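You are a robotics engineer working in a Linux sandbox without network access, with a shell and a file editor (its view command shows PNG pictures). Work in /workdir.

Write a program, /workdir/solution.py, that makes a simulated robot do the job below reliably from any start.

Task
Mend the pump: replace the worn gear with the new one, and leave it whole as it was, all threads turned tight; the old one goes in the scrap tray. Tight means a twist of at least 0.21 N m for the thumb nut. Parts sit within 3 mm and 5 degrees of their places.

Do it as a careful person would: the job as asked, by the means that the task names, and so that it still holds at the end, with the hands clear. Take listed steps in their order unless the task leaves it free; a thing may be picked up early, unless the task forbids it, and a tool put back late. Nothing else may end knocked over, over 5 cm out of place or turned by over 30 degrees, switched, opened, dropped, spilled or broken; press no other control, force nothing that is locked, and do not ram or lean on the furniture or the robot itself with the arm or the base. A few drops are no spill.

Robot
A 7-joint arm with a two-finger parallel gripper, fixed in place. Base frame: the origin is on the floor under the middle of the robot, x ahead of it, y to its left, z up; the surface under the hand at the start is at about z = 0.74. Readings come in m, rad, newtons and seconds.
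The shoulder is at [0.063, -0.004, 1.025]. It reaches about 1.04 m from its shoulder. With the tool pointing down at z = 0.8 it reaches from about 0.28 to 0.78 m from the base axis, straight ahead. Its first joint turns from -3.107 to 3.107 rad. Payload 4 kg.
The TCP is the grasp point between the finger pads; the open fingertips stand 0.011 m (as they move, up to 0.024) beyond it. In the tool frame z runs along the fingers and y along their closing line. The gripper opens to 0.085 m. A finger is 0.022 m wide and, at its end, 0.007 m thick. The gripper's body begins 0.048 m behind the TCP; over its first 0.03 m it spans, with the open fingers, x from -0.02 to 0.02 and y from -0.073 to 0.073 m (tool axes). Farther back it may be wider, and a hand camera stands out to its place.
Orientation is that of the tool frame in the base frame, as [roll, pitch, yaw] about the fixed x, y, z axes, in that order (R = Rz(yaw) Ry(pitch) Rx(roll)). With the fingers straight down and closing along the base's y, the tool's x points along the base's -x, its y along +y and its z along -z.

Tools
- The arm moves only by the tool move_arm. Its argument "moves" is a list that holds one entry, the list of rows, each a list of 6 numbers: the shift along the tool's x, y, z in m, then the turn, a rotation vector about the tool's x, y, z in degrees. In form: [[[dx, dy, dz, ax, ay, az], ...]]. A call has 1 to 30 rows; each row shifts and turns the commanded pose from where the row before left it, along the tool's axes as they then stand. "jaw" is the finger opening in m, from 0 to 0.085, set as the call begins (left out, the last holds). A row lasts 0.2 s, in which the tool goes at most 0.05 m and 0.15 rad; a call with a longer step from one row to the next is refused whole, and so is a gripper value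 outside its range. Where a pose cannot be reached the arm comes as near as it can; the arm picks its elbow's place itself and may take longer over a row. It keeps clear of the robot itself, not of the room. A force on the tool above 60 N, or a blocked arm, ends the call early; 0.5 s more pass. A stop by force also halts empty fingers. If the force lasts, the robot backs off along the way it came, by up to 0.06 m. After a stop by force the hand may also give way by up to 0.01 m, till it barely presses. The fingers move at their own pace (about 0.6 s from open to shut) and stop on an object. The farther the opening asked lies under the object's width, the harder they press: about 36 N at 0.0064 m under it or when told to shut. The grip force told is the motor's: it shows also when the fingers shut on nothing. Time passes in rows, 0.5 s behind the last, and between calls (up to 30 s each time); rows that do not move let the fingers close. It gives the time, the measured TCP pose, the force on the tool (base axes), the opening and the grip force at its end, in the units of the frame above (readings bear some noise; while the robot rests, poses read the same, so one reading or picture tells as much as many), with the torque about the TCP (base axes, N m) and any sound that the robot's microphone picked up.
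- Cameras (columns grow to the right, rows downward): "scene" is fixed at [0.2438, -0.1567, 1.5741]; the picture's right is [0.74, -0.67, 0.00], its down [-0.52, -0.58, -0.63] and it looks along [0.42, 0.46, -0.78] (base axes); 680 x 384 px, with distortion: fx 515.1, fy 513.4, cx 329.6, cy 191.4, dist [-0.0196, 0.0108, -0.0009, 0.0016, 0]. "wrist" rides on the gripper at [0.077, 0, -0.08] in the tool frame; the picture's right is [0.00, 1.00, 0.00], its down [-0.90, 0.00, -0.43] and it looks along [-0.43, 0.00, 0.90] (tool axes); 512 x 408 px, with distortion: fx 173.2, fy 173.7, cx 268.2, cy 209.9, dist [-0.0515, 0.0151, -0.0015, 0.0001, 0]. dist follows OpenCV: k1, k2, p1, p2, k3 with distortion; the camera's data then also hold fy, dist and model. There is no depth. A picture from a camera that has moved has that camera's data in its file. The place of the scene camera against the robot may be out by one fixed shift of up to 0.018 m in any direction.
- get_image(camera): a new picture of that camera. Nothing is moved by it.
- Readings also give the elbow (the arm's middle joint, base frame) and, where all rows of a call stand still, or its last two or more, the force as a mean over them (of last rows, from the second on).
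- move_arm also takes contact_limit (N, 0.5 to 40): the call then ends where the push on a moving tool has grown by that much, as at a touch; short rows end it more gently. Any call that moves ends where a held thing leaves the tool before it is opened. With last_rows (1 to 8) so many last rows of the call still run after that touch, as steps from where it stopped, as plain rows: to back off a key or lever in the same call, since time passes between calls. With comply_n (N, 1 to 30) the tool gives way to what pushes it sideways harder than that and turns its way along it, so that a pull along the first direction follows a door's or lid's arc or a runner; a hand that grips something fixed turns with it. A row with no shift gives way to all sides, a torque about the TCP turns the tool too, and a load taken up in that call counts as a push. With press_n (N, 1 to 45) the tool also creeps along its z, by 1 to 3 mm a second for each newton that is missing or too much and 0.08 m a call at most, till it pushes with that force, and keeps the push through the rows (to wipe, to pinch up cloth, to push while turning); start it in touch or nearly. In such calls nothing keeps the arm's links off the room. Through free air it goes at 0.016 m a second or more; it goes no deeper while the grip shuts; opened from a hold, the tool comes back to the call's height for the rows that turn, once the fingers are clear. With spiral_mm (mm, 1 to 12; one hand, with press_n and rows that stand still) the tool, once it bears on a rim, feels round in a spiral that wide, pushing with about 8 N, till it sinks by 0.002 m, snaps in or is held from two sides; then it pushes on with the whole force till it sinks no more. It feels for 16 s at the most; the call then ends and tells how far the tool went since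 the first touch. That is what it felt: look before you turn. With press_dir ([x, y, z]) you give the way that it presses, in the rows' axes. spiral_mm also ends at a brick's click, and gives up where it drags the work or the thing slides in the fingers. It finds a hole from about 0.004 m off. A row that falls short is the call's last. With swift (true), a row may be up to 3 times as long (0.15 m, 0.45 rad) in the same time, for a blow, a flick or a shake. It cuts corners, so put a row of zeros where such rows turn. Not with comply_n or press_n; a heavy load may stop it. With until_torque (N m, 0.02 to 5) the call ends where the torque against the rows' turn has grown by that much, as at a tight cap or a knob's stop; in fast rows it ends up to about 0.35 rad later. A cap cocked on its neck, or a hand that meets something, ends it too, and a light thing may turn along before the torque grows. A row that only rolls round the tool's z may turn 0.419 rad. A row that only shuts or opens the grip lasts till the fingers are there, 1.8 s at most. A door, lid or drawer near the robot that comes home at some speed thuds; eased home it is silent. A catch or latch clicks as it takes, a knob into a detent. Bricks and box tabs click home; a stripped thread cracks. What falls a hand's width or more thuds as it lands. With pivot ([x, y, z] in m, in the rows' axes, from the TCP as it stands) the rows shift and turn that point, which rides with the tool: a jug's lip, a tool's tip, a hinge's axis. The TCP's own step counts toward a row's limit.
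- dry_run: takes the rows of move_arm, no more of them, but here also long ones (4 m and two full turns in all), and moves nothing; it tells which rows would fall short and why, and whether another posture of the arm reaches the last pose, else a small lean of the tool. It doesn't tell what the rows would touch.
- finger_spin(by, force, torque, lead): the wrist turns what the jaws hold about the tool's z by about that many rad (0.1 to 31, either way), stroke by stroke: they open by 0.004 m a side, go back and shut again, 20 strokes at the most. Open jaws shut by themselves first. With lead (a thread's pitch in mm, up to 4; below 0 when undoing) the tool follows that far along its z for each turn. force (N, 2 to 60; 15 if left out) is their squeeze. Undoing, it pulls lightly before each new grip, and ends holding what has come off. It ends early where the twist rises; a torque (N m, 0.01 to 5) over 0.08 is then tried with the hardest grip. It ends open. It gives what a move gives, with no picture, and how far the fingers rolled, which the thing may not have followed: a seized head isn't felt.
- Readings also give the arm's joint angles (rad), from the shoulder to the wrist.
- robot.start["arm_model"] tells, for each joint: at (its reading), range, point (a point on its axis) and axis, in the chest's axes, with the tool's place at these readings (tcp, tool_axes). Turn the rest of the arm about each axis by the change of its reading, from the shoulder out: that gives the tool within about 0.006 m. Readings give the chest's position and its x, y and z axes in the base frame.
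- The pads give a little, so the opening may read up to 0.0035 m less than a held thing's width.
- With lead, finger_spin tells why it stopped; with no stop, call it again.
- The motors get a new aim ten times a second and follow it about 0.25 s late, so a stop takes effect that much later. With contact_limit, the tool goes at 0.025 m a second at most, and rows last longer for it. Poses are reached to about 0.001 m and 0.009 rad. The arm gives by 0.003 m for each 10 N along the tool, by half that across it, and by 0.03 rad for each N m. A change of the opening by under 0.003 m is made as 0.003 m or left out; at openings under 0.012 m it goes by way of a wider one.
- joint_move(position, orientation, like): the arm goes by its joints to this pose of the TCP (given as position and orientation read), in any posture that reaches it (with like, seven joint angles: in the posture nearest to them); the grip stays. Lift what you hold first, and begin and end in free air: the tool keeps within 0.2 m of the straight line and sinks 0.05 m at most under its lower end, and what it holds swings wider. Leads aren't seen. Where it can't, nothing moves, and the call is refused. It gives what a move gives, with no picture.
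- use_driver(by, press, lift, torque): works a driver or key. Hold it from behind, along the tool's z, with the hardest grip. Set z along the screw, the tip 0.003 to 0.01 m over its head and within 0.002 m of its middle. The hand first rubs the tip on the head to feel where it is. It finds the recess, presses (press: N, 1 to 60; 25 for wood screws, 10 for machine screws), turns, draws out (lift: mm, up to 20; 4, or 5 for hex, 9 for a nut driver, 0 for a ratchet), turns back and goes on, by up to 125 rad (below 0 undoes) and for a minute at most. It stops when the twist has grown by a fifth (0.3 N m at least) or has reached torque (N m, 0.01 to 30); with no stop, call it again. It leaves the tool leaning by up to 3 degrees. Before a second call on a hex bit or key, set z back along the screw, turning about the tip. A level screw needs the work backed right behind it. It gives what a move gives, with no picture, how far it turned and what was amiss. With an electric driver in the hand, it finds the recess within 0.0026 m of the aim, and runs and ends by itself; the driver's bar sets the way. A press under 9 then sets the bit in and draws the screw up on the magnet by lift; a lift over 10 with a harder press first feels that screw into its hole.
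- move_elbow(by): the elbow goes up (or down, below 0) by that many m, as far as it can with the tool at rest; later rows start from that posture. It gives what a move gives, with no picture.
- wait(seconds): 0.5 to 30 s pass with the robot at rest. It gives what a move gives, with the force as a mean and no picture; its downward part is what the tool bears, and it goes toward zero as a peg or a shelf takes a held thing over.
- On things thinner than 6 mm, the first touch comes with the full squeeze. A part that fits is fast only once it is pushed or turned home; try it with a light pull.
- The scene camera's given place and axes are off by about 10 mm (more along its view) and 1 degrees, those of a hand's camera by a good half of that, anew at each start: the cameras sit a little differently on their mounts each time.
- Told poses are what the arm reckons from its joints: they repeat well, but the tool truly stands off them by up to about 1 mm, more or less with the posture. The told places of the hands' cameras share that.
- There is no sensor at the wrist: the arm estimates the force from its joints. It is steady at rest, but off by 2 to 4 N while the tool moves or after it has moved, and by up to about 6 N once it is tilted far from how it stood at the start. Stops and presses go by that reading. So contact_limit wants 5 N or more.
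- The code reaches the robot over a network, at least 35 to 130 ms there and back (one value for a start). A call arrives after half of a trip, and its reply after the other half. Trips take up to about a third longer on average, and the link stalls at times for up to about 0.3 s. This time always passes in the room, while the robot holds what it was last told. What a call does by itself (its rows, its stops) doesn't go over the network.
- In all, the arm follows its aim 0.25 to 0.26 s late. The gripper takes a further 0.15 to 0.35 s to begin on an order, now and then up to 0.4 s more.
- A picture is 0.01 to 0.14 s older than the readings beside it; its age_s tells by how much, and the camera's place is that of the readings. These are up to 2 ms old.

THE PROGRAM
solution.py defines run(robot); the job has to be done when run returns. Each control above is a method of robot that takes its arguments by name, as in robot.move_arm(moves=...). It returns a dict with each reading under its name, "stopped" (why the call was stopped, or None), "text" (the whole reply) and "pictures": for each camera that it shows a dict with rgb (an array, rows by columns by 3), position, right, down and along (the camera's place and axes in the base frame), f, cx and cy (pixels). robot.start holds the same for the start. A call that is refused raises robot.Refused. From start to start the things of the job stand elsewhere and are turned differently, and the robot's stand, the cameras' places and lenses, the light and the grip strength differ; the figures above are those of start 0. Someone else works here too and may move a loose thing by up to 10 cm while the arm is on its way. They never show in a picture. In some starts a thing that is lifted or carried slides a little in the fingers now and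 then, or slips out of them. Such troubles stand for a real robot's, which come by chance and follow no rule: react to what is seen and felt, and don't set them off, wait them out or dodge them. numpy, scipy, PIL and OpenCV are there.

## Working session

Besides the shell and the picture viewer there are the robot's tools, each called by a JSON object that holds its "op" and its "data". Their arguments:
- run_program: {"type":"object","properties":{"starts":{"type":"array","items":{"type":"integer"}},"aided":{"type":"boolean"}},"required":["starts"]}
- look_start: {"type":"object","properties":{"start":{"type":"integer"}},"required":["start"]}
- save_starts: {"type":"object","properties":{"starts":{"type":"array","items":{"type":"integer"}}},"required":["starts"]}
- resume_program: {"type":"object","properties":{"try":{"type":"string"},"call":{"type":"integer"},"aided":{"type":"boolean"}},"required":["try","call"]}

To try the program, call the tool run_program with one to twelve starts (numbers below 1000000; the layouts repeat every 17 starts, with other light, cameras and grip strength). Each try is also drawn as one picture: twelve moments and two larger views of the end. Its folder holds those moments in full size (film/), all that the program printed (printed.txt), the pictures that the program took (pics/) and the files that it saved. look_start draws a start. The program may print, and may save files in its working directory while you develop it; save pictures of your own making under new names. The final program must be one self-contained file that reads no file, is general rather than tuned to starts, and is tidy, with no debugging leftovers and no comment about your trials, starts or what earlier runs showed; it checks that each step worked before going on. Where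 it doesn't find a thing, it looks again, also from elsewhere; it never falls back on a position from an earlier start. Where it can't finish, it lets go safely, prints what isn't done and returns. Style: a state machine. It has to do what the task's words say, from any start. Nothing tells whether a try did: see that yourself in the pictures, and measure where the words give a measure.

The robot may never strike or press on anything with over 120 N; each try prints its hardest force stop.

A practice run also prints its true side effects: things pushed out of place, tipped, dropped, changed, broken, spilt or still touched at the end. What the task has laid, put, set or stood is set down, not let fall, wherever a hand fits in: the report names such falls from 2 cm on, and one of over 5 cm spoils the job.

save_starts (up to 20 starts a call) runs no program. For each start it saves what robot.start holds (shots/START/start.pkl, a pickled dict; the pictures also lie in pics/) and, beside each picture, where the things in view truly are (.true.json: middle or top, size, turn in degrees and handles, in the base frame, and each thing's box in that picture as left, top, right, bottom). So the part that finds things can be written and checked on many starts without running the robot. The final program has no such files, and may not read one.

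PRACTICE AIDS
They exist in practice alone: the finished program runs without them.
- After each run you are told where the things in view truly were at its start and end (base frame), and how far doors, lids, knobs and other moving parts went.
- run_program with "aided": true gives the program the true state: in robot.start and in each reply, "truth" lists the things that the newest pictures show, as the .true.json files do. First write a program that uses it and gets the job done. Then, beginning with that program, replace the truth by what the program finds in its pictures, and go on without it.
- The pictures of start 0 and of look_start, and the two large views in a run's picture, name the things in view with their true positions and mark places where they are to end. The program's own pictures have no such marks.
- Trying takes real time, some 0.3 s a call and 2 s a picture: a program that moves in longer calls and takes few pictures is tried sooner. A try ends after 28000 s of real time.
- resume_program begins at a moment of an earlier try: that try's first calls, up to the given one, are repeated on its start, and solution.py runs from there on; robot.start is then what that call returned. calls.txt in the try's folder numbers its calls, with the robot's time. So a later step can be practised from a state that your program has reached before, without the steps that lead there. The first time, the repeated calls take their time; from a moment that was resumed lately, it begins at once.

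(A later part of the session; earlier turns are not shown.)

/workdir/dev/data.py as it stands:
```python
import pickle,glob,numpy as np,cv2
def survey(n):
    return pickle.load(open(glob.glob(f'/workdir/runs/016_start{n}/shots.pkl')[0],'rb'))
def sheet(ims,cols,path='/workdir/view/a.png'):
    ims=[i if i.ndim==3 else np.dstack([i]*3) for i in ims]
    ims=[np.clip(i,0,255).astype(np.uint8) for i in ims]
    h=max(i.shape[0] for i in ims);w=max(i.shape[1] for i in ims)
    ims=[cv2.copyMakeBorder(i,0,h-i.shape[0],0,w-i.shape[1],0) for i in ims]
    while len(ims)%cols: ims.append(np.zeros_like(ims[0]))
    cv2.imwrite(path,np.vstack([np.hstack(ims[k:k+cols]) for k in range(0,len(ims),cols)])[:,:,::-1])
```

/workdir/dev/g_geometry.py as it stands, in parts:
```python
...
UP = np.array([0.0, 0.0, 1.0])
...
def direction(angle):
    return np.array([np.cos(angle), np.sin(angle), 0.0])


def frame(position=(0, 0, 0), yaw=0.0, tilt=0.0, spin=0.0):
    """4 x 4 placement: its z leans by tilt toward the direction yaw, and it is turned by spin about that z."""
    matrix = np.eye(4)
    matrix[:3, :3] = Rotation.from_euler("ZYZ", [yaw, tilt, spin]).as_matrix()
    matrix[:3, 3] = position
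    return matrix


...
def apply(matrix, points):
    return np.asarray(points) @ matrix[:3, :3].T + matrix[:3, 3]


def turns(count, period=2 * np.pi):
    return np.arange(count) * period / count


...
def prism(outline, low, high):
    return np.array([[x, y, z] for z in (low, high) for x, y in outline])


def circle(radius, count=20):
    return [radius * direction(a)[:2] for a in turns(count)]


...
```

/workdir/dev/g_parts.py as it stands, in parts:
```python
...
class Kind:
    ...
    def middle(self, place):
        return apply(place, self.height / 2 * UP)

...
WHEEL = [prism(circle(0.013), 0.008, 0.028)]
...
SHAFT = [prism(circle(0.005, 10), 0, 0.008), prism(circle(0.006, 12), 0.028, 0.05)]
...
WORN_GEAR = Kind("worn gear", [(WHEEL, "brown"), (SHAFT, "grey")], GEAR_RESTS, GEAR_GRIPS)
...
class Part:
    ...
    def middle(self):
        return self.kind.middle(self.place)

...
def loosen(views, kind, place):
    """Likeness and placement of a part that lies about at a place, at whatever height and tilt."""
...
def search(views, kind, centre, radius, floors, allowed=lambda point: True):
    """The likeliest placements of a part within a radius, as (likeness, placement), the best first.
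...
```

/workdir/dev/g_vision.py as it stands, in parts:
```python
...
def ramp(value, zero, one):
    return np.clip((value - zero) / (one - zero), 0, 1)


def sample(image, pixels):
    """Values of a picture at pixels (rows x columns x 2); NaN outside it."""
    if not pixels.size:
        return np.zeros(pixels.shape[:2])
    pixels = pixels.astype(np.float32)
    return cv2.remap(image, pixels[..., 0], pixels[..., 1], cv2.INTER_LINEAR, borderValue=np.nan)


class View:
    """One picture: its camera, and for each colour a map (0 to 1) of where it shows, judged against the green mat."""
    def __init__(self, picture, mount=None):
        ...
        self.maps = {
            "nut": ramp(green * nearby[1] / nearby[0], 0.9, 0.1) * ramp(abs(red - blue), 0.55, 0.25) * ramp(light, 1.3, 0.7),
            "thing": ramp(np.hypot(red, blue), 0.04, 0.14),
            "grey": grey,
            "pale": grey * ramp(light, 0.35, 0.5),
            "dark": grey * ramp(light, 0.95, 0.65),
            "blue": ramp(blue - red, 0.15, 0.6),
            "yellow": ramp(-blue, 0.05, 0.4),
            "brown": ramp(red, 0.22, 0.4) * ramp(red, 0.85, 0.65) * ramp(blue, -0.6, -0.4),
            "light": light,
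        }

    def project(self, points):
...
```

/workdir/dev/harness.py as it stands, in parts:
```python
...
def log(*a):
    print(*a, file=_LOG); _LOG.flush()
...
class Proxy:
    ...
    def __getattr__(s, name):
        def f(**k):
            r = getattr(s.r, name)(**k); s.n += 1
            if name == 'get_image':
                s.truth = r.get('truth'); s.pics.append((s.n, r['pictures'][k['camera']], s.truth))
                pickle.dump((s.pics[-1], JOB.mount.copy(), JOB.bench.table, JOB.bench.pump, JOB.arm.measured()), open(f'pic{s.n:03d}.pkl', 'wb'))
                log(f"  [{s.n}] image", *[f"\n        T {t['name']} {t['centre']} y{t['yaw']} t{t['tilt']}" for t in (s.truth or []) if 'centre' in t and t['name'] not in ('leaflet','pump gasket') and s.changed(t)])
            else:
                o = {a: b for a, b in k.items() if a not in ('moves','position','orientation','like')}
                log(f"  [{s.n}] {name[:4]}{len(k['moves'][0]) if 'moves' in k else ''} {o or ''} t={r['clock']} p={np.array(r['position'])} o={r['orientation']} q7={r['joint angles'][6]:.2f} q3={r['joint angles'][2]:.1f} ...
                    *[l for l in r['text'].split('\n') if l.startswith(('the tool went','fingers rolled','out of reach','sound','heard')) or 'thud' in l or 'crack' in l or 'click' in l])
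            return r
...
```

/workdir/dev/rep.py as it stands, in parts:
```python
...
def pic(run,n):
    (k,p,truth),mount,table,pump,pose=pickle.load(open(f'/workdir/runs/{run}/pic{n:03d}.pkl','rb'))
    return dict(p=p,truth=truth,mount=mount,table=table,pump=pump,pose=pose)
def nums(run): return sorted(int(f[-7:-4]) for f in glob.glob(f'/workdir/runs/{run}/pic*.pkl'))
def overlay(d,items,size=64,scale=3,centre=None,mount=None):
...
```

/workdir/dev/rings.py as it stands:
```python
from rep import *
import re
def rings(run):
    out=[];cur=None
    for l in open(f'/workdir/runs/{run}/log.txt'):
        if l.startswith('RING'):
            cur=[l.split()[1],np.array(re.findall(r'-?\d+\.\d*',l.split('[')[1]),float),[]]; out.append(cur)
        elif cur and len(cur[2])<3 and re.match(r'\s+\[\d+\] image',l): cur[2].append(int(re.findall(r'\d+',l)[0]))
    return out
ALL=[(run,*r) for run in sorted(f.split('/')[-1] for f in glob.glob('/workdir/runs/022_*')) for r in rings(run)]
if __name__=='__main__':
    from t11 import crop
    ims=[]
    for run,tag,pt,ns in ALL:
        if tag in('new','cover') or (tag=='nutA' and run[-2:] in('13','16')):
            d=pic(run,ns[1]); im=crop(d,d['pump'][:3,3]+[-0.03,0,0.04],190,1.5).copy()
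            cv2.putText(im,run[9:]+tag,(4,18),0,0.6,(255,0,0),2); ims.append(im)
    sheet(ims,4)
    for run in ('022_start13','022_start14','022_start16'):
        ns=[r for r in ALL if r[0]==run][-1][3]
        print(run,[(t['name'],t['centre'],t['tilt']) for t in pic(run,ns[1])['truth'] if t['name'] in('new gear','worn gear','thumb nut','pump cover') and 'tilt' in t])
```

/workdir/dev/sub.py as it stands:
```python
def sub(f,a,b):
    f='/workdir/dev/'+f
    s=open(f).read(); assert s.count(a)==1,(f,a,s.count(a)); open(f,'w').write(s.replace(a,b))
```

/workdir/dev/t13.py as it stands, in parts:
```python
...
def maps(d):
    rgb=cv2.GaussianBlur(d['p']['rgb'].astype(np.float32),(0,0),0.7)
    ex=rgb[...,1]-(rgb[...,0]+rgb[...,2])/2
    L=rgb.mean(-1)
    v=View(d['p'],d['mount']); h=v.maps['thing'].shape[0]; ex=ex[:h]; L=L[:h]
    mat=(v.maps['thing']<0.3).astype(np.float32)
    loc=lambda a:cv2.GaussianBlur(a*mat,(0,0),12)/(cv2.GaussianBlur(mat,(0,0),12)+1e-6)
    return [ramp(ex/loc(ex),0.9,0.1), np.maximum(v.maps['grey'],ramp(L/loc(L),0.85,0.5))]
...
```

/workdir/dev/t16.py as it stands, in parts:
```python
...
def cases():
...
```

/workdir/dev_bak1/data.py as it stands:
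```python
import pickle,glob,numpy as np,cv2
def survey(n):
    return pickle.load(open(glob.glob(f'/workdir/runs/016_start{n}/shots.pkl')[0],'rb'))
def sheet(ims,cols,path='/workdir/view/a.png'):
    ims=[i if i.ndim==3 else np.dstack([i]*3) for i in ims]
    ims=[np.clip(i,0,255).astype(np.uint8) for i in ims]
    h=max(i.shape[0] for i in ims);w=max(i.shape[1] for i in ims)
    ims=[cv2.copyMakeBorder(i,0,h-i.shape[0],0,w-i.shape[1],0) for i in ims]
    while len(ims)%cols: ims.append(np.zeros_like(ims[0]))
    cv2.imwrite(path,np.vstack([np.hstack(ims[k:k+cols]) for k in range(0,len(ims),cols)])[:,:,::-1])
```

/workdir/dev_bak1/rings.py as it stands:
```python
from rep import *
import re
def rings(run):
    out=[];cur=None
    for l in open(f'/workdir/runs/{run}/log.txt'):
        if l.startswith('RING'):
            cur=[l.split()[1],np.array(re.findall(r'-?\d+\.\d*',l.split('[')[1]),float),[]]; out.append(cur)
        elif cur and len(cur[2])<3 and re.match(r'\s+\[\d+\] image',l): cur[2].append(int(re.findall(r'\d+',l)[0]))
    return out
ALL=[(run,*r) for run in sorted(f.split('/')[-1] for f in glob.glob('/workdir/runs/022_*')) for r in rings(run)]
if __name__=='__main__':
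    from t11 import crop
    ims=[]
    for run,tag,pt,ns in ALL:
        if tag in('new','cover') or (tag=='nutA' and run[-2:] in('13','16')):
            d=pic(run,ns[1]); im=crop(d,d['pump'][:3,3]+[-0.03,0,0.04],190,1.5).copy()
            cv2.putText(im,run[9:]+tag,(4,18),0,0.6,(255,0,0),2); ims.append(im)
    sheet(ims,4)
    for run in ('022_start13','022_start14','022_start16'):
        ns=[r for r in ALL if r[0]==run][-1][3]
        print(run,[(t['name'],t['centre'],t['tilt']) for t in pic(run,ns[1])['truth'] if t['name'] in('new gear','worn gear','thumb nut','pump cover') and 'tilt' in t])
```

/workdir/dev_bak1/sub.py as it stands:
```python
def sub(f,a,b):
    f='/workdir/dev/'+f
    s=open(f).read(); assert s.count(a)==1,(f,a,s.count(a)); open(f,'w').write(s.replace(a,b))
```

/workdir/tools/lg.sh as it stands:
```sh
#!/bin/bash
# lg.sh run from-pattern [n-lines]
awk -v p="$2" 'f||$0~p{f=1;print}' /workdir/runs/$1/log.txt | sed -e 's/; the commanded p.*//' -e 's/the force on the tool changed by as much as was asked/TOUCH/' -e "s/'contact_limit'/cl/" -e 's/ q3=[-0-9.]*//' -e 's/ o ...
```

```bash
cd /workdir/dev; cat rep.py; cat t18.py; /workdir/tools/lg.sh 023_start36 'scrap_worn_gear' 70
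```

```text
import pickle,glob,sys,time
from g_job import *
from data import sheet
np.set_printoptions(suppress=True,precision=4,linewidth=170)
def pic(run,n):
    (k,p,truth),mount,table,pump,pose=pickle.load(open(f'/workdir/runs/{run}/pic{n:03d}.pkl','rb'))
    return dict(p=p,truth=truth,mount=mount,table=table,pump=pump,pose=pose)
def nums(run): return sorted(int(f[-7:-4]) for f in glob.glob(f'/workdir/runs/{run}/pic*.pkl'))
def overlay(d,items,size=64,scale=3,centre=None,mount=None):
    v=View(d['p'],d['mount'] if mount is None else mount)
    c=np.round(v.project(items[0][0].middle(items[0][1]) if centre is None else np.array(centre))).astype(int)-size//2
    big=cv2.copyMakeBorder(d['p']['rgb'],300,300,300,300,0)
    im=cv2.resize(big[c[1]+300:c[1]+300+size,c[0]+300:c[0]+300+size],None,fx=scale,fy=scale,interpolation=cv2.INTER_CUBIC)
    for (kind,F),col in zip(items,[(255,0,0),(0,0,255),(255,255,0)]):
        p,n=v.outline([q for b in kind.bodies for q in b[0]],F)
        for q in v.project(apply(F,p)):
            u=np.round((q-c+0.5)*scale-0.5).astype(int)
            if 0<=u[0]<size*scale and 0<=u[1]<size*scale: im[u[1],u[0]]=col
    return im
class FakeRobot:
    def __init__(s,n): s.start=pickle.load(open(f'/workdir/shots/{n}/start.pkl','rb'))
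from t16 import *
def mkjob(run):
    N=int(run.split('start')[1]); D=[pic(run,n) for n in nums(run)[2:11]]
    job=Repair(FakeRobot(N if N<21 else 5)); b=job.bench; last=pic(run,nums(run)[-1]); b.pump=last['pump']; b.table=last['table']; job.mount[:]=last['mount']
    views=[View(d['p'],job.mount) for d in D]
    job.cover=Part(COVER,seat=b.seat(0,COVER_SEAT)); job.nuts=[Part(NUT,seat=b.seat(s*STUD,NUT_SEAT)) for s in (-1,1)]
    job.tray,job.new=Part(TRAY,b.pump),Part(NEW_GEAR,b.pump); b.parts=[job.cover,*job.nuts]
    for part in (job.tray,job.new):
        assert job.identify(part,views,b.on_pump(),0.42,False); b.parts.append(part)
    b.chart(views); job.arm.aim=last['pose']
    return job
if __name__=='__main__':
  jobs={}
  for run,tag,pt,D,t in cases():
    if len(sys.argv)>1 and run[9:] not in sys.argv[1:]: continue
    if run not in jobs: t0=time.time(); jobs[run]=mkjob(run); print('survey %.0fs'%(time.time()-t0))
    job=jobs[run]; b=job.bench
    V=[View(d['p'],d['mount']) for d in D]; kind=K[t['name']]; c=np.array(t['centre'])
    b.parts=[job.tray]+([job.cover,job.new] if tag.startswith('nut') else [Part(NEW_GEAR,seat=b.seat(-BORE,GEAR_SEAT))])+([job.nuts[1]] if tag=='nutA' else [])
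    part=Part(kind,frame(np.r_[pt[:2],0.84],yaw_of(b.pump)))
    t0=time.time(); ok=job.identify(part,V,pt,0.28 if np.linalg.norm((c-pt)[:2])>0.19 else 0.2); t1=time.time()
    cost,pose,grip=b.best_grasp(part,part.place)
    print(run[9:],tag,'z',c[2],'t',t['tilt'],'|',ok,np.round((part.middle-c)*1000).astype(int),'t%.0f'%np.degrees(np.arccos(np.clip(part.place[2,2],-1,1))),part.askew,'%.0fs'%(t1-t0),'| %.1f'%cost,pose is not None and (np.round(np.degrees(np.linalg.norm(pose[4:]))),grip.width,grip.opening),'%.0fs'%(time.time()-t1),flush=True)
> scrap_worn_gear (real 468)
> pick worn gear (real 468)
 [157] move6 {'jaw': 0.03} t=328.2 p=[0.6098 0.2353 0.8581] h=1.047 q7=0.31 F=[-1.4, -0.6, 0.1] Mz=-0.03 w=0.0304 
 [158] move1 t=328.9 p=[0.6099 0.2354 0.8583] h=1.049 q7=0.31 F=[-1.6, -0.6, -0.1] Mz=-0.03 w=0.0304 
 [159] move1 t=329.7 p=[0.6106 0.2335 0.8584] h=1.049 q7=0.32 F=[-0.3, 1.4, -0.5] Mz=0.01 w=0.0304 
 [160] move1 t=330.6 p=[0.6098 0.2343 0.8589] h=1.049 q7=0.31 F=[-0.4, -0.5, -2.1] Mz=0.0 w=0.0304 
 [161] move10 {cl: 8} t=333.2 p=[0.6093 0.2346 0.8129] h=1.049 q7=0.27 F=[-1.6, 0.0, -0.6] Mz=0.04 w=0.0304 
 [162] move1 {'jaw': 0} t=334.4 p=[0.6098 0.2346 0.814 ] h=1.049 q7=0.27 F=[-1.2, -1.4, 1.7] Mz=0.04 w=0.0121 
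> lift worn gear (real 475)
 [163] move16 {cl: 15} t=338.1 p=[0.6098 0.2349 0.8924] h=1.049 q7=0.32 F=[-1.6, -1.5, -0.8] Mz=0.0 w=0.0121 
< lift [-0.0001 -0. 0.0598] tilt 179.8 yaw 150.0 Grip(width=0.012, opening=0.03, low=0.0345, high=None, cost=0)
 [164] move8 t=340.9 p=[0.6789 0.0444 0.8445] h=1.049 q7=0.66 F=[0.2, 0.6, -1.0] Mz=0.13 w=0.0121 
 [165] image 
 T worn gear [0.679, 0.043, 0.81] y-72.0 t0
 search scrap tray 1 0.76 [0.6808 0.0438 0.7527] t0 y179.6 | 0.76 [0.6808 0.0438 0.7527] t0 y-0.3 | 0.36 [0.7008 0.0621 0.7527] t0 y90.1
< identify True [0.6808 0.0438 0.7527] t0 askew False
 [166] move11 {cl: 7} t=343.9 p=[0.6793 0.0442 0.8038] h=1.049 q7=0.63 F=[-1.2, -1.2, -2.3] Mz=0.1 w=0.0121 stopped in row 11: TOUCH
 [167] move1 {'jaw': 0.03} t=345.1 p=[0.6793 0.0442 0.8037] h=1.049 q7=0.63 F=[-1.0, -1.0, -2.6] Mz=0.1 w=0.0304 
 [168] move1 t=345.9 p=[0.6788 0.0436 0.8477] h=1.047 q7=0.65 F=[-1.7, 0.6, -0.4] Mz=0.02 w=0.0304 
 [169] move5 {'jaw': 0.085} t=347.6 p=[0.5771 0.0049 0.9017] h=1.044 q7=0.63 F=[-0.9, -0.5, 0.6] Mz=0.05 w=0.085 
 [170] image 
 T worn gear [0.679, 0.043, 0.769] y-72.0 t0
 [171] move6 {'jaw': 0.085} t=349.7 p=[ 0.6974 -0.0651 0.8986] h=1.046 q7=0.89 F=[-0.2, 1.4, -0.5] Mz=0.19 w=0.085 
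 [172] image
 [173] move6 {'jaw': 0.085} t=351.8 p=[0.6974 0.0747 0.8997] h=1.046 q7=0.67 F=[-1.8, 0.6, -1.3] Mz=-0.07 w=0.085 
 [174] image
 search worn gear 3 0.28 [0.6788 0.0441 0.7652] t0 y35.0 | 0.28 [0.679 0.0439 0.7652] t0 y2.5 | 0.28 [0.6793 0.0437 0.7652] t0 y4.4
 search worn gear 3 0.35 [0.6792 0.0435 0.7676] t1 y1.1 | 0.34 [0.6812 0.0431 0.7755] t17 y72.1 | 0.34 [0.6796 0.0434 0.7677] t1 y37.2
< identify False [0.6797 0.0437 0.7692] t0 askew False
 [175] move7 {'jaw': 0.085} t=358.7 p=[ 0.5076 -0.0077 0.9 ] h=1.046 q7=0.62 F=[-1.5, -0.8, 0.3] Mz=-0.02 w=0.085 
 [176] image
 [177] move6 {'jaw': 0.085} t=360.8 p=[ 0.6287 -0.077 0.9003] h=1.046 q7=0.83 F=[-0.5, 0.1, -1.1] Mz=0.06 w=0.085 
 [178] image
 [179] move6 {'jaw': 0.085} t=362.9 p=[0.6279 0.0618 0.9005] h=1.045 q7=0.59 F=[-0.7, -0.3, -1.4] Mz=-0.09 w=0.085 
 [180] image
 search worn gear 3 0.22 [0.6808 0.0503 0.7581] t120 y-163.7 | 0.22 [0.6815 0.0508 0.7582] t120 y-162.5 | 0.21 [0.6784 0.0443 0.7644] t30 y-106.1
 search worn gear 3 0.40 [0.684 0.0801 0.8514] t117 y-64.8 | 0.40 [0.684 0.0802 0.8515] t117 y-131.7 | 0.39 [0.6793 0.045 0.768 ] t3 y-142.6
< identify True [0.6793 0.045 0.768 ] t3 askew True
 [181] move4 {'jaw': 0.085} t=373.4 p=[0.5763 0.0054 0.9004] h=1.045 q7=0.63 F=[-0.9, 0.7, 0.4] Mz=-0.11 w=0.085 
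 [182] image
 [183] move6 {'jaw': 0.085} t=375.4 p=[ 0.6971 -0.0626 0.8991] h=1.046 q7=0.88 F=[-1.1, 0.8, 0.1] Mz=0.03 w=0.085 
 [184] image
 [185] move6 {'jaw': 0.085} t=377.5 p=[0.6971 0.0758 0.9008] h=1.046 q7=0.67 F=[-1.9, 0.9, -1.1] Mz=0.03 w=0.085 
 [186] image
 search worn gear 3 0.31 [0.679 0.0439 0.7652] t0 y35.3 | 0.30 [0.6792 0.0438 0.7652] t0 y2.0 | 0.29 [0.6796 0.0436 0.7652] t0 y3.8
 search worn gear 3 0.36 [0.6792 0.0434 0.7673] t1 y1.0 | 0.36 [0.6796 0.0434 0.7675] t1 y36.6 | 0.36 [0.6795 0.0433 0.7674] t1 y108.8
< identify False [0.6793 0.045 0.768 ] t3 askew True
 [187] move8 {'jaw': 0.085} t=383.1 p=[0.5079 0.2115 0.9007] h=1.046 q7=0.20 F=[-0.5, 1.2, -0.5] Mz=-0.05 w=0.085 
 [188] image
 [189] move6 {'jaw': 0.085} t=385.2 p=[0.6274 0.1421 0.8998] h=1.043 q7=0.47 F=[-2.2, -1.3, 0.5] Mz=-0.1 w=0.085 
 [190] image
 [191] move6 {'jaw': 0.085} t=387.4 p=[0.6268 0.2818 0.9005] h=1.043 q7=0.32 F=[-1.3, -1.3, -0.9] Mz=0.01 w=0.085 
 [192] image
 search worn gear 3 0.28 [0.6716 0.0486 0.7582] t121 y-67.7 | 0.27 [0.6793 0.0437 0.7642] t31 y117.9 | 0.26 [0.6868 0.043 0.7582] t119 y-169.0
 search worn gear 3 0.39 [0.6789 0.0387 0.7679] t14 y-5.0 | 0.38 [0.6796 0.0384 0.7675] t20 y26.9 | 0.38 [0.6793 0.0385 0.7677] t15 y28.3
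< identify True [0.6789 0.0387 0.7679] t14 askew True
 [193] move9 {'jaw': 0.085} t=393.8 p=[ 0.5766 -0.0013 0.9003] h=1.043 q7=0.64 F=[-2.1, 0.5, -0.2] Mz=-0.01 w=0.085 
 [194] image
 [195] move6 {'jaw': 0.085} t=395.9 p=[ 0.6964 -0.0696 0.9007] h=1.045 q7=0.89 F=[-1.0, -0.2, -1.6] Mz=0.06 w=0.085 
 [196] image
 [197] move6 {'jaw': 0.085} t=398.1 p=[0.6962 0.0696 0.9 ] h=1.045 q7=0.68 F=[-2.1, -0.7, 0.4] Mz=-0.02 w=0.085 
 [198] image
 search worn gear 3 0.32 [0.6789 0.044 0.7652] t0 y34.7 | 0.31 [0.6789 0.0439 0.7652] t0 y0.2 | 0.30 [0.6793 0.0437 0.7652] t0 y3.2
 search worn gear 3 0.38 [0.6795 0.0435 0.7677] t1 y0.2 | 0.37 [0.6794 0.0434 0.7677] t1 y0.6 | 0.37 [0.6795 0.0434 0.7678] t1 y35.9
< identify False [0.6789 0.0387 0.7679] t14 askew True
 [199] move10 {'jaw': 0.085} t=404.3 p=[ 0.5082 -0.2081 0.9015] h=1.045 q7=1.05 F=[-1.0, -0.6, -1.2] Mz=-0.01 w=0.085 
 [200] image
 [201] move6 {'jaw': 0.085} t=406.4 p=[ 0.6279 -0.277 0.8999] h=1.045 q7=1.22 F=[-2.1, -0.8, -0.3] Mz=-0.01 w=0.085 
 [202] image
 [203] move6 {'jaw': 0.085} t=408.4 p=[ 0.628 -0.1387 0.8999] h=1.045 q7=0.94 F=[-1.9, 0.8, -1.1] Mz=0.03 w=0.085 
```

```bash
cd /workdir/dev; cat > t19.py <<'E'
from rep import *
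def tru(run,n,name):
    for k in [m for m in nums(run) if m<=n][::-1]:
        for t in pic(run,k)['truth'] or []:
            if t['name']==name and 'centre' in t: return t
def first_in_tray(run):
    L=open(f'/workdir/runs/{run}/log.txt').read().split('> scrap_worn_gear')[1].split('< identify')[1]
    import re
    return [int(x) for x in re.findall(r'\[(\d+)\] image',L)][:3]
if __name__=='__main__':
  ims=[]
  for run in ['023_start17','023_start36','023_start37','023_start47']:
    ns=first_in_tray(run)
    for n in ns[:2]:
        d=pic(run,n); t=tru(run,n,'worn gear'); v=View(d['p'],d['mount'])
        c=np.round(v.project(np.array(t['centre']))).astype(int)
        def crop(a): 
            big=cv2.copyMakeBorder(a,100,100,100,100,0); return cv2.resize(big[c[1]+60:c[1]+140,c[0]+60:c[0]+140],None,fx=2.5,fy=2.5,interpolation=cv2.INTER_CUBIC)
        ims.append(crop(d['p']['rgb']))
        for m in ('brown','grey','yellow'): ims.append(crop((np.dstack([v.maps[m]]*3)*255).astype(np.uint8)))
  import PIL.Image
  PIL.Image.fromarray(np.vstack([np.hstack(ims[i:i+8]) for i in range(0,32,8)])).save('/workdir/view/a.png')
E
python3 t19.py
```

```text
(no output)
```

View /workdir/view/a.png

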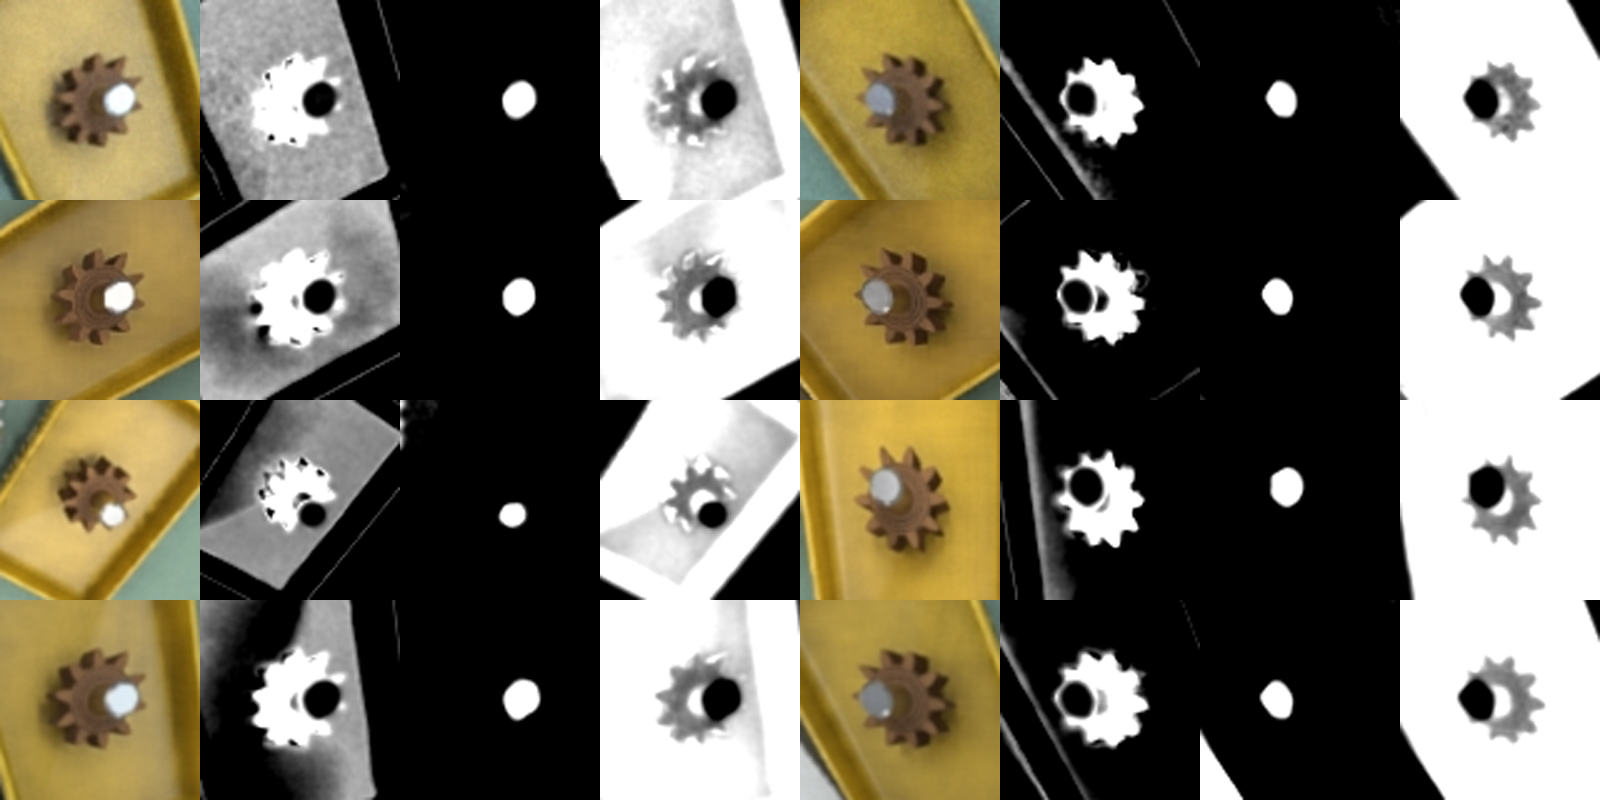

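```bash
cd /workdir/dev; cat > t20.py <<'E'
from t19 import *
def rb(p):
    rgb = cv2.GaussianBlur(p["rgb"].astype(np.float32), (0, 0), 0.7); rgb=rgb[:int(p['cy']+0.19*p['f'])]
    log = np.log(rgb + 8); red, blue = log[..., 0] - log[..., 1], log[..., 2] - log[..., 1]
    mat = (red + blue < -0.14) & (abs(red - blue) < 0.35)
    return red - np.median(red[mat]), blue - np.median(blue[mat])
import matplotlib; matplotlib.use('Agg'); import matplotlib.pyplot as plt
E
python3 -c "import matplotlib" 2>&1 | tail -1
cat > t20.py <<'E'
from t19 import *
def rb(p):
    rgb = cv2.GaussianBlur(p["rgb"].astype(np.float32), (0, 0), 0.7); rgb=rgb[:int(p['cy']+0.19*p['f'])]
    log = np.log(rgb + 8); red, blue = log[..., 0] - log[..., 1], log[..., 2] - log[..., 1]
    mat = (red + blue < -0.14) & (abs(red - blue) < 0.35)
    return red - np.median(red[mat]), blue - np.median(blue[mat])
im=np.full((800,800,3),255,np.uint8)
def put(r,b,col):
    for x,y in zip(r.ravel(),b.ravel()):
        if np.isfinite(x): cv2.circle(im,(int(100+x*400),int(200-y*400)),1,col,-1)
for k in np.arange(-1.4,1.8,0.2):
    cv2.line(im,(int(100+k*400),0),(int(100+k*400),800),(220,220,220) if abs(k)>.01 else (0,0,0)); cv2.line(im,(0,int(200-k*400)),(800,int(200-k*400)),(220,220,220) if abs(k)>.01 else (0,0,0))
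for run in sorted(x.split('/')[-1] for x in glob.glob('/workdir/runs/02[03]_*')):
    for n in nums(run)[::2]:
        d=pic(run,n); v=View(d['p'],d['mount']); R,B=rb(d['p'])
        for t in d['truth'] or []:
            if 'centre' not in t: continue
            c=np.array(t['centre'])
            if t['name']=='worn gear' and t['tilt']<5 and np.linalg.norm(v.origin-c)<0.3 and c[2]<0.785:
                P=np.array([[c+0.003*UP+0.011*direction(a) for a in turns(8)]]); px=v.project(P); put(sample(R,px),sample(B,px),(140,70,0) if c[2]<.775 else (255,0,255))
            if t['name']=='scrap tray':
                P=apply(frame(c-0.008*UP,np.radians(t['yaw'])),np.array([[[x,y,0] for x in (-.045,.045) for y in (-.02,0,.02)]])); px=v.project(P); put(sample(R,px),sample(B,px),(200,200,0))
            if t['name']=='pump gasket':
                P=apply(frame([*c[:2],0.786],np.radians(t['yaw'])),np.array([[[x,0,0] for x in (-.074,.074)]])); px=v.project(P); put(sample(R,px),sample(B,px),(255,0,0))
import PIL.Image; PIL.Image.fromarray(im).save('/workdir/view/a.png')
E
python3 t20.py
```

```text
ModuleNotFoundError: No module named 'matplotlib'
```

View /workdir/view/a.png

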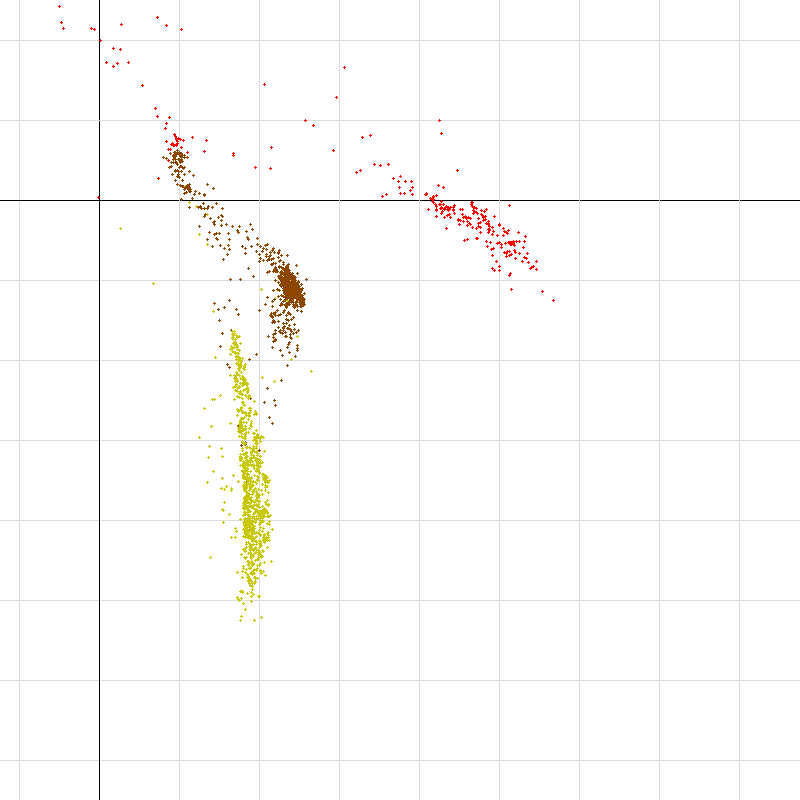

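```bash
cd /workdir/dev; python3 - <<'E'
from sub import sub
sub('g_vision.py','''"brown": ramp(red, 0.22, 0.4) * ramp(red, 0.85, 0.65) * ramp(blue, -0.6, -0.4),''','''"brown": ramp(red, 0.22, 0.4) * ramp(red, 0.85, 0.65) * ramp(red + 0.6 * blue, 0.08, 0.32),''')
E
cat > t21.py <<'E'
from t19 import *
from t16 import cases
import re
C=[]
for run in ['023_start17','023_start36','023_start37','023_start47']:
    ns=first_in_tray(run); C.append((run,[pic(run,n) for n in ns],tru(run,ns[0],'worn gear')))
for run,tag,pt,D,t in cases():
    if t['name']=='worn gear': C.append((run+tag,D,t))
ENDS=[prism(circle(0.006,12),0.0495,0.05)]
for name,D,t in C:
    V=[View(d['p'],d['mount']) for d in D]; c=np.array(t['centre']); table=D[0]['table']
    out=[]
    for bodies in ([(WHEEL,'brown')],[(WHEEL,'brown'),(SHAFT,'grey')],[(WHEEL,'brown'),(ENDS,'grey')]):
        WORN_GEAR.bodies=bodies
        r=search(V,WORN_GEAR,c,0.05,[table]); r2=search(V,WORN_GEAR,c,0.05,table+np.arange(0,.095,.01))
        out.append(' '.join(f"{s:.2f} {np.round((WORN_GEAR.middle(F)-c)*1000).astype(int)} t{np.degrees(np.arccos(np.clip(F[2,2],-1,1))):.0f}" for s,F in (r[:1]+r2[:1])))
    print(name,c[2],t['tilt'],'|',' || '.join(out),flush=True)
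E
python3 t21.py
```

```text
023_start17 0.769 0 | 0.47 [  5   2 -11] t120 0.47 [  1   5 -13] t121 || 0.36 [-1  0 -4] t0 0.36 [-2  1 -2] t6 || 0.47 [-1  0 -4] t0 0.47 [-2  0 -3] t3
023_start36 0.769 0 | 0.48 [ 0  1 -4] t0 0.52 [ 0  1 -2] t9 || 0.44 [ 0  1 -4] t0 0.48 [ 0  1 -2] t1 || 0.56 [ 0  1 -4] t0 0.60 [ 0  1 -2] t1
023_start37 0.769 0 | 0.39 [ -9   0 -12] t120 0.40 [  6  -2 -13] t79 || 0.32 [ 0  1 -5] t0 0.34 [-2  2 -3] t6 || 0.43 [-1  1 -5] t0 0.43 [-2  2 -3] t5
023_start47 0.769 0 | 0.41 [  4   5 -12] t119 0.40 [  5   1 -15] t129 || 0.37 [ 0  0 -5] t0 0.38 [ 1  0 -3] t2 || 0.49 [ 0  0 -5] t0 0.49 [ 1  0 -3] t3
022_start1worn 0.811 0 | 0.20 [  7   0 -53] t90 0.54 [ 0 -1 -4] t7 || 0.18 [  2   5 -53] t92 0.46 [ 0  0 -4] t2 || 0.19 [  2   6 -54] t119 0.56 [ 0 -1 -5] t3
022_start13worn 0.811 0 | 0.46 [ 50 -15 -52] t89 0.53 [ 0  0 -3] t6 || 0.41 [ 35  37 -53] t92 0.42 [ 0  0 -2] t1 || 0.44 [ 35 -48 -53] t91 0.54 [ 0  0 -3] t2
022_start14worn 0.811 0 | 0.21 [  7  -1 -52] t90 0.54 [ 1 -2 -4] t7 || 0.18 [  3   4 -52] t117 0.45 [ 1 -2 -4] t4 || 0.18 [  4   4 -52] t118 0.55 [ 1 -2 -4] t3
022_start16worn 0.811 0 | 0.21 [ -9 -10 -52] t91 0.52 [-2  1 -4] t8 || 0.19 [-10  -2 -53] t90 0.45 [-1  1 -4] t4 || 0.18 [ -8 -11 -52] t91 0.55 [-1  1 -4] t2
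```

```bash
cd /workdir/dev; cat > t22.py <<'E'
from t19 import *
ims=[]
for run in ['023_start36','023_start47']:
    ns=first_in_tray(run); t=tru(run,ns[0],'worn gear'); c=np.array(t['centre'])
    for n in ns[:3]:
        d=pic(run,n); v=View(d['p'],d['mount'])
        F=frame(c-0.025*UP+(d['table']-0.74)*UP,np.radians(t['yaw']))
        ims.append(overlay(d,[(WORN_GEAR,F)],size=52,scale=10))
import PIL.Image
PIL.Image.fromarray(np.vstack([np.hstack(ims[i:i+3]) for i in range(0,6,3)])).save('/workdir/view/a.png')
E
python3 t22.py
```

```text
(no output)
```

View /workdir/view/a.png

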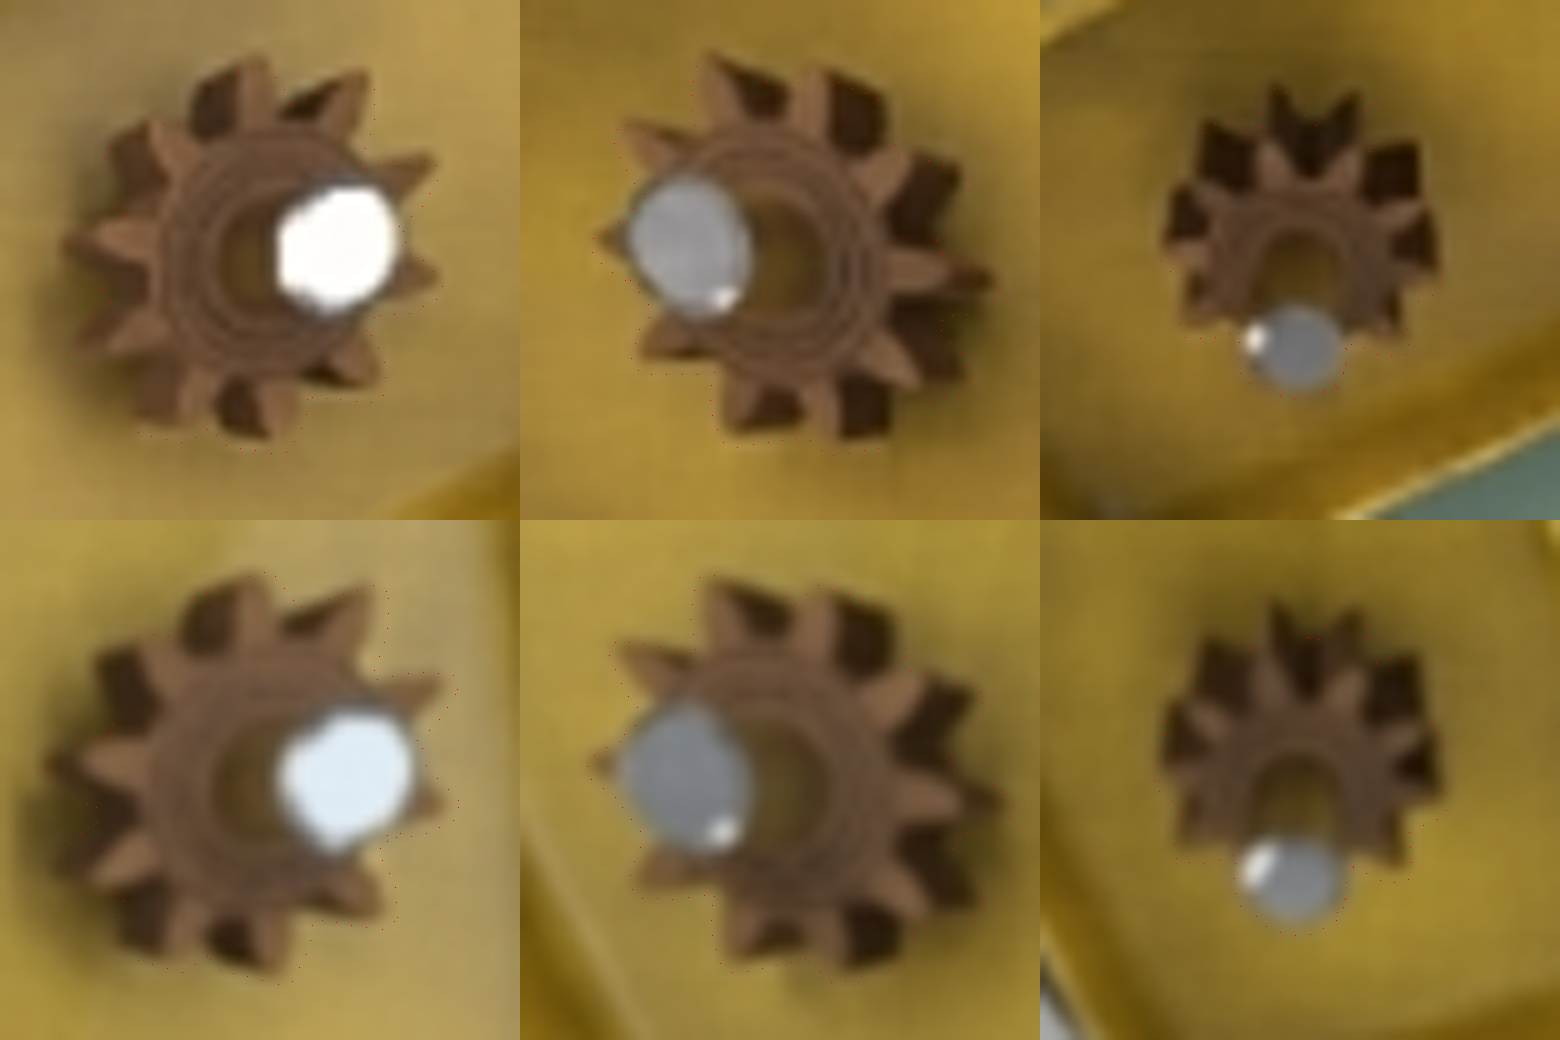

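```bash
cd /workdir/dev; cat > t23.py <<'E'
from t19 import *
from t16 import cases
C=[]
for run in ['023_start17','023_start36','023_start37','023_start47']:
    ns=first_in_tray(run); C.append((run,[pic(run,n) for n in ns],tru(run,ns[0],'worn gear')))
for run,tag,pt,D,t in cases():
    if t['name']=='worn gear': C.append((run+tag,D,t))
ENDS=[prism(circle(0.006,12),0.0495,0.05)]
def wheel(flank,core=0.013):
    tooth=prism([(r,s*w) for r,w in flank for s in (-1,1)],0.008,0.028)
    return [prism(circle(core),0.008,0.028),*(apply(frame(yaw=a),tooth) for a in turns(10))]
VV=[[View(d['p'],d['mount']) for d in D] for _,D,_ in C]
for flank,core in [([(0.012,0.0034),(0.016,0.0027),(0.019,0.0008)],.013),([(0.012,0.0025),(0.018,0.0004)],.013),([(0.012,0.0025),(0.018,0.0004)],.0122),([(0.012,0.002),(0.0175,0.0003)],.0122),([(0.012,0.003),(0.0175,0.0005)],.0125),([(0.012,0.0025),(0.0168,0.0005)],.0125)]:
    bodies=[(wheel(flank,core),'brown'),(ENDS,'grey')]; WORN_GEAR.bodies=bodies; out=[]
    for (name,D,t),V in zip(C,VV):
        c=np.array(t['centre']); F=frame(c-0.025*UP+(D[0]['table']-0.74)*UP,np.radians(t['yaw']))
        s,F=loosen(V,WORN_GEAR,F); out.append(f"{s:.2f} {(WORN_GEAR.middle(F)-c)[2]*1000:.1f}")
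    print(flank,core,' | '.join(out))
E
python3 t23.py
```

```text
[(0.012, 0.0034), (0.016, 0.0027), (0.019, 0.0008)] 0.013 0.47 -3.4 | 0.58 -1.9 | 0.43 -3.0 | 0.48 -3.4 | 0.55 -4.6 | 0.54 -2.9 | 0.55 -4.2 | 0.55 -4.1
[(0.012, 0.0025), (0.018, 0.0004)] 0.013 0.57 -2.0 | 0.67 -0.7 | 0.59 -2.8 | 0.63 -2.7 | 0.57 -3.8 | 0.56 -2.6 | 0.54 -3.3 | 0.58 -3.1
[(0.012, 0.0025), (0.018, 0.0004)] 0.0122 0.57 -2.0 | 0.67 -0.9 | 0.58 -2.9 | 0.63 -2.7 | 0.57 -3.6 | 0.55 -2.6 | 0.53 -3.1 | 0.57 -3.0
[(0.012, 0.002), (0.0175, 0.0003)] 0.0122 0.60 -1.7 | 0.67 -0.8 | 0.63 -2.6 | 0.65 -2.5 | 0.53 -3.3 | 0.49 -2.3 | 0.49 -2.7 | 0.52 -2.8
[(0.012, 0.003), (0.0175, 0.0005)] 0.0125 0.61 -2.0 | 0.71 -0.8 | 0.62 -2.9 | 0.66 -2.8 | 0.58 -4.0 | 0.54 -2.7 | 0.54 -3.6 | 0.57 -3.4
[(0.012, 0.0025), (0.0168, 0.0005)] 0.0125 0.64 -1.8 | 0.69 -0.8 | 0.66 -2.6 | 0.68 -2.6 | 0.52 -3.7 | 0.46 -2.6 | 0.50 -3.1 | 0.53 -3.2
```

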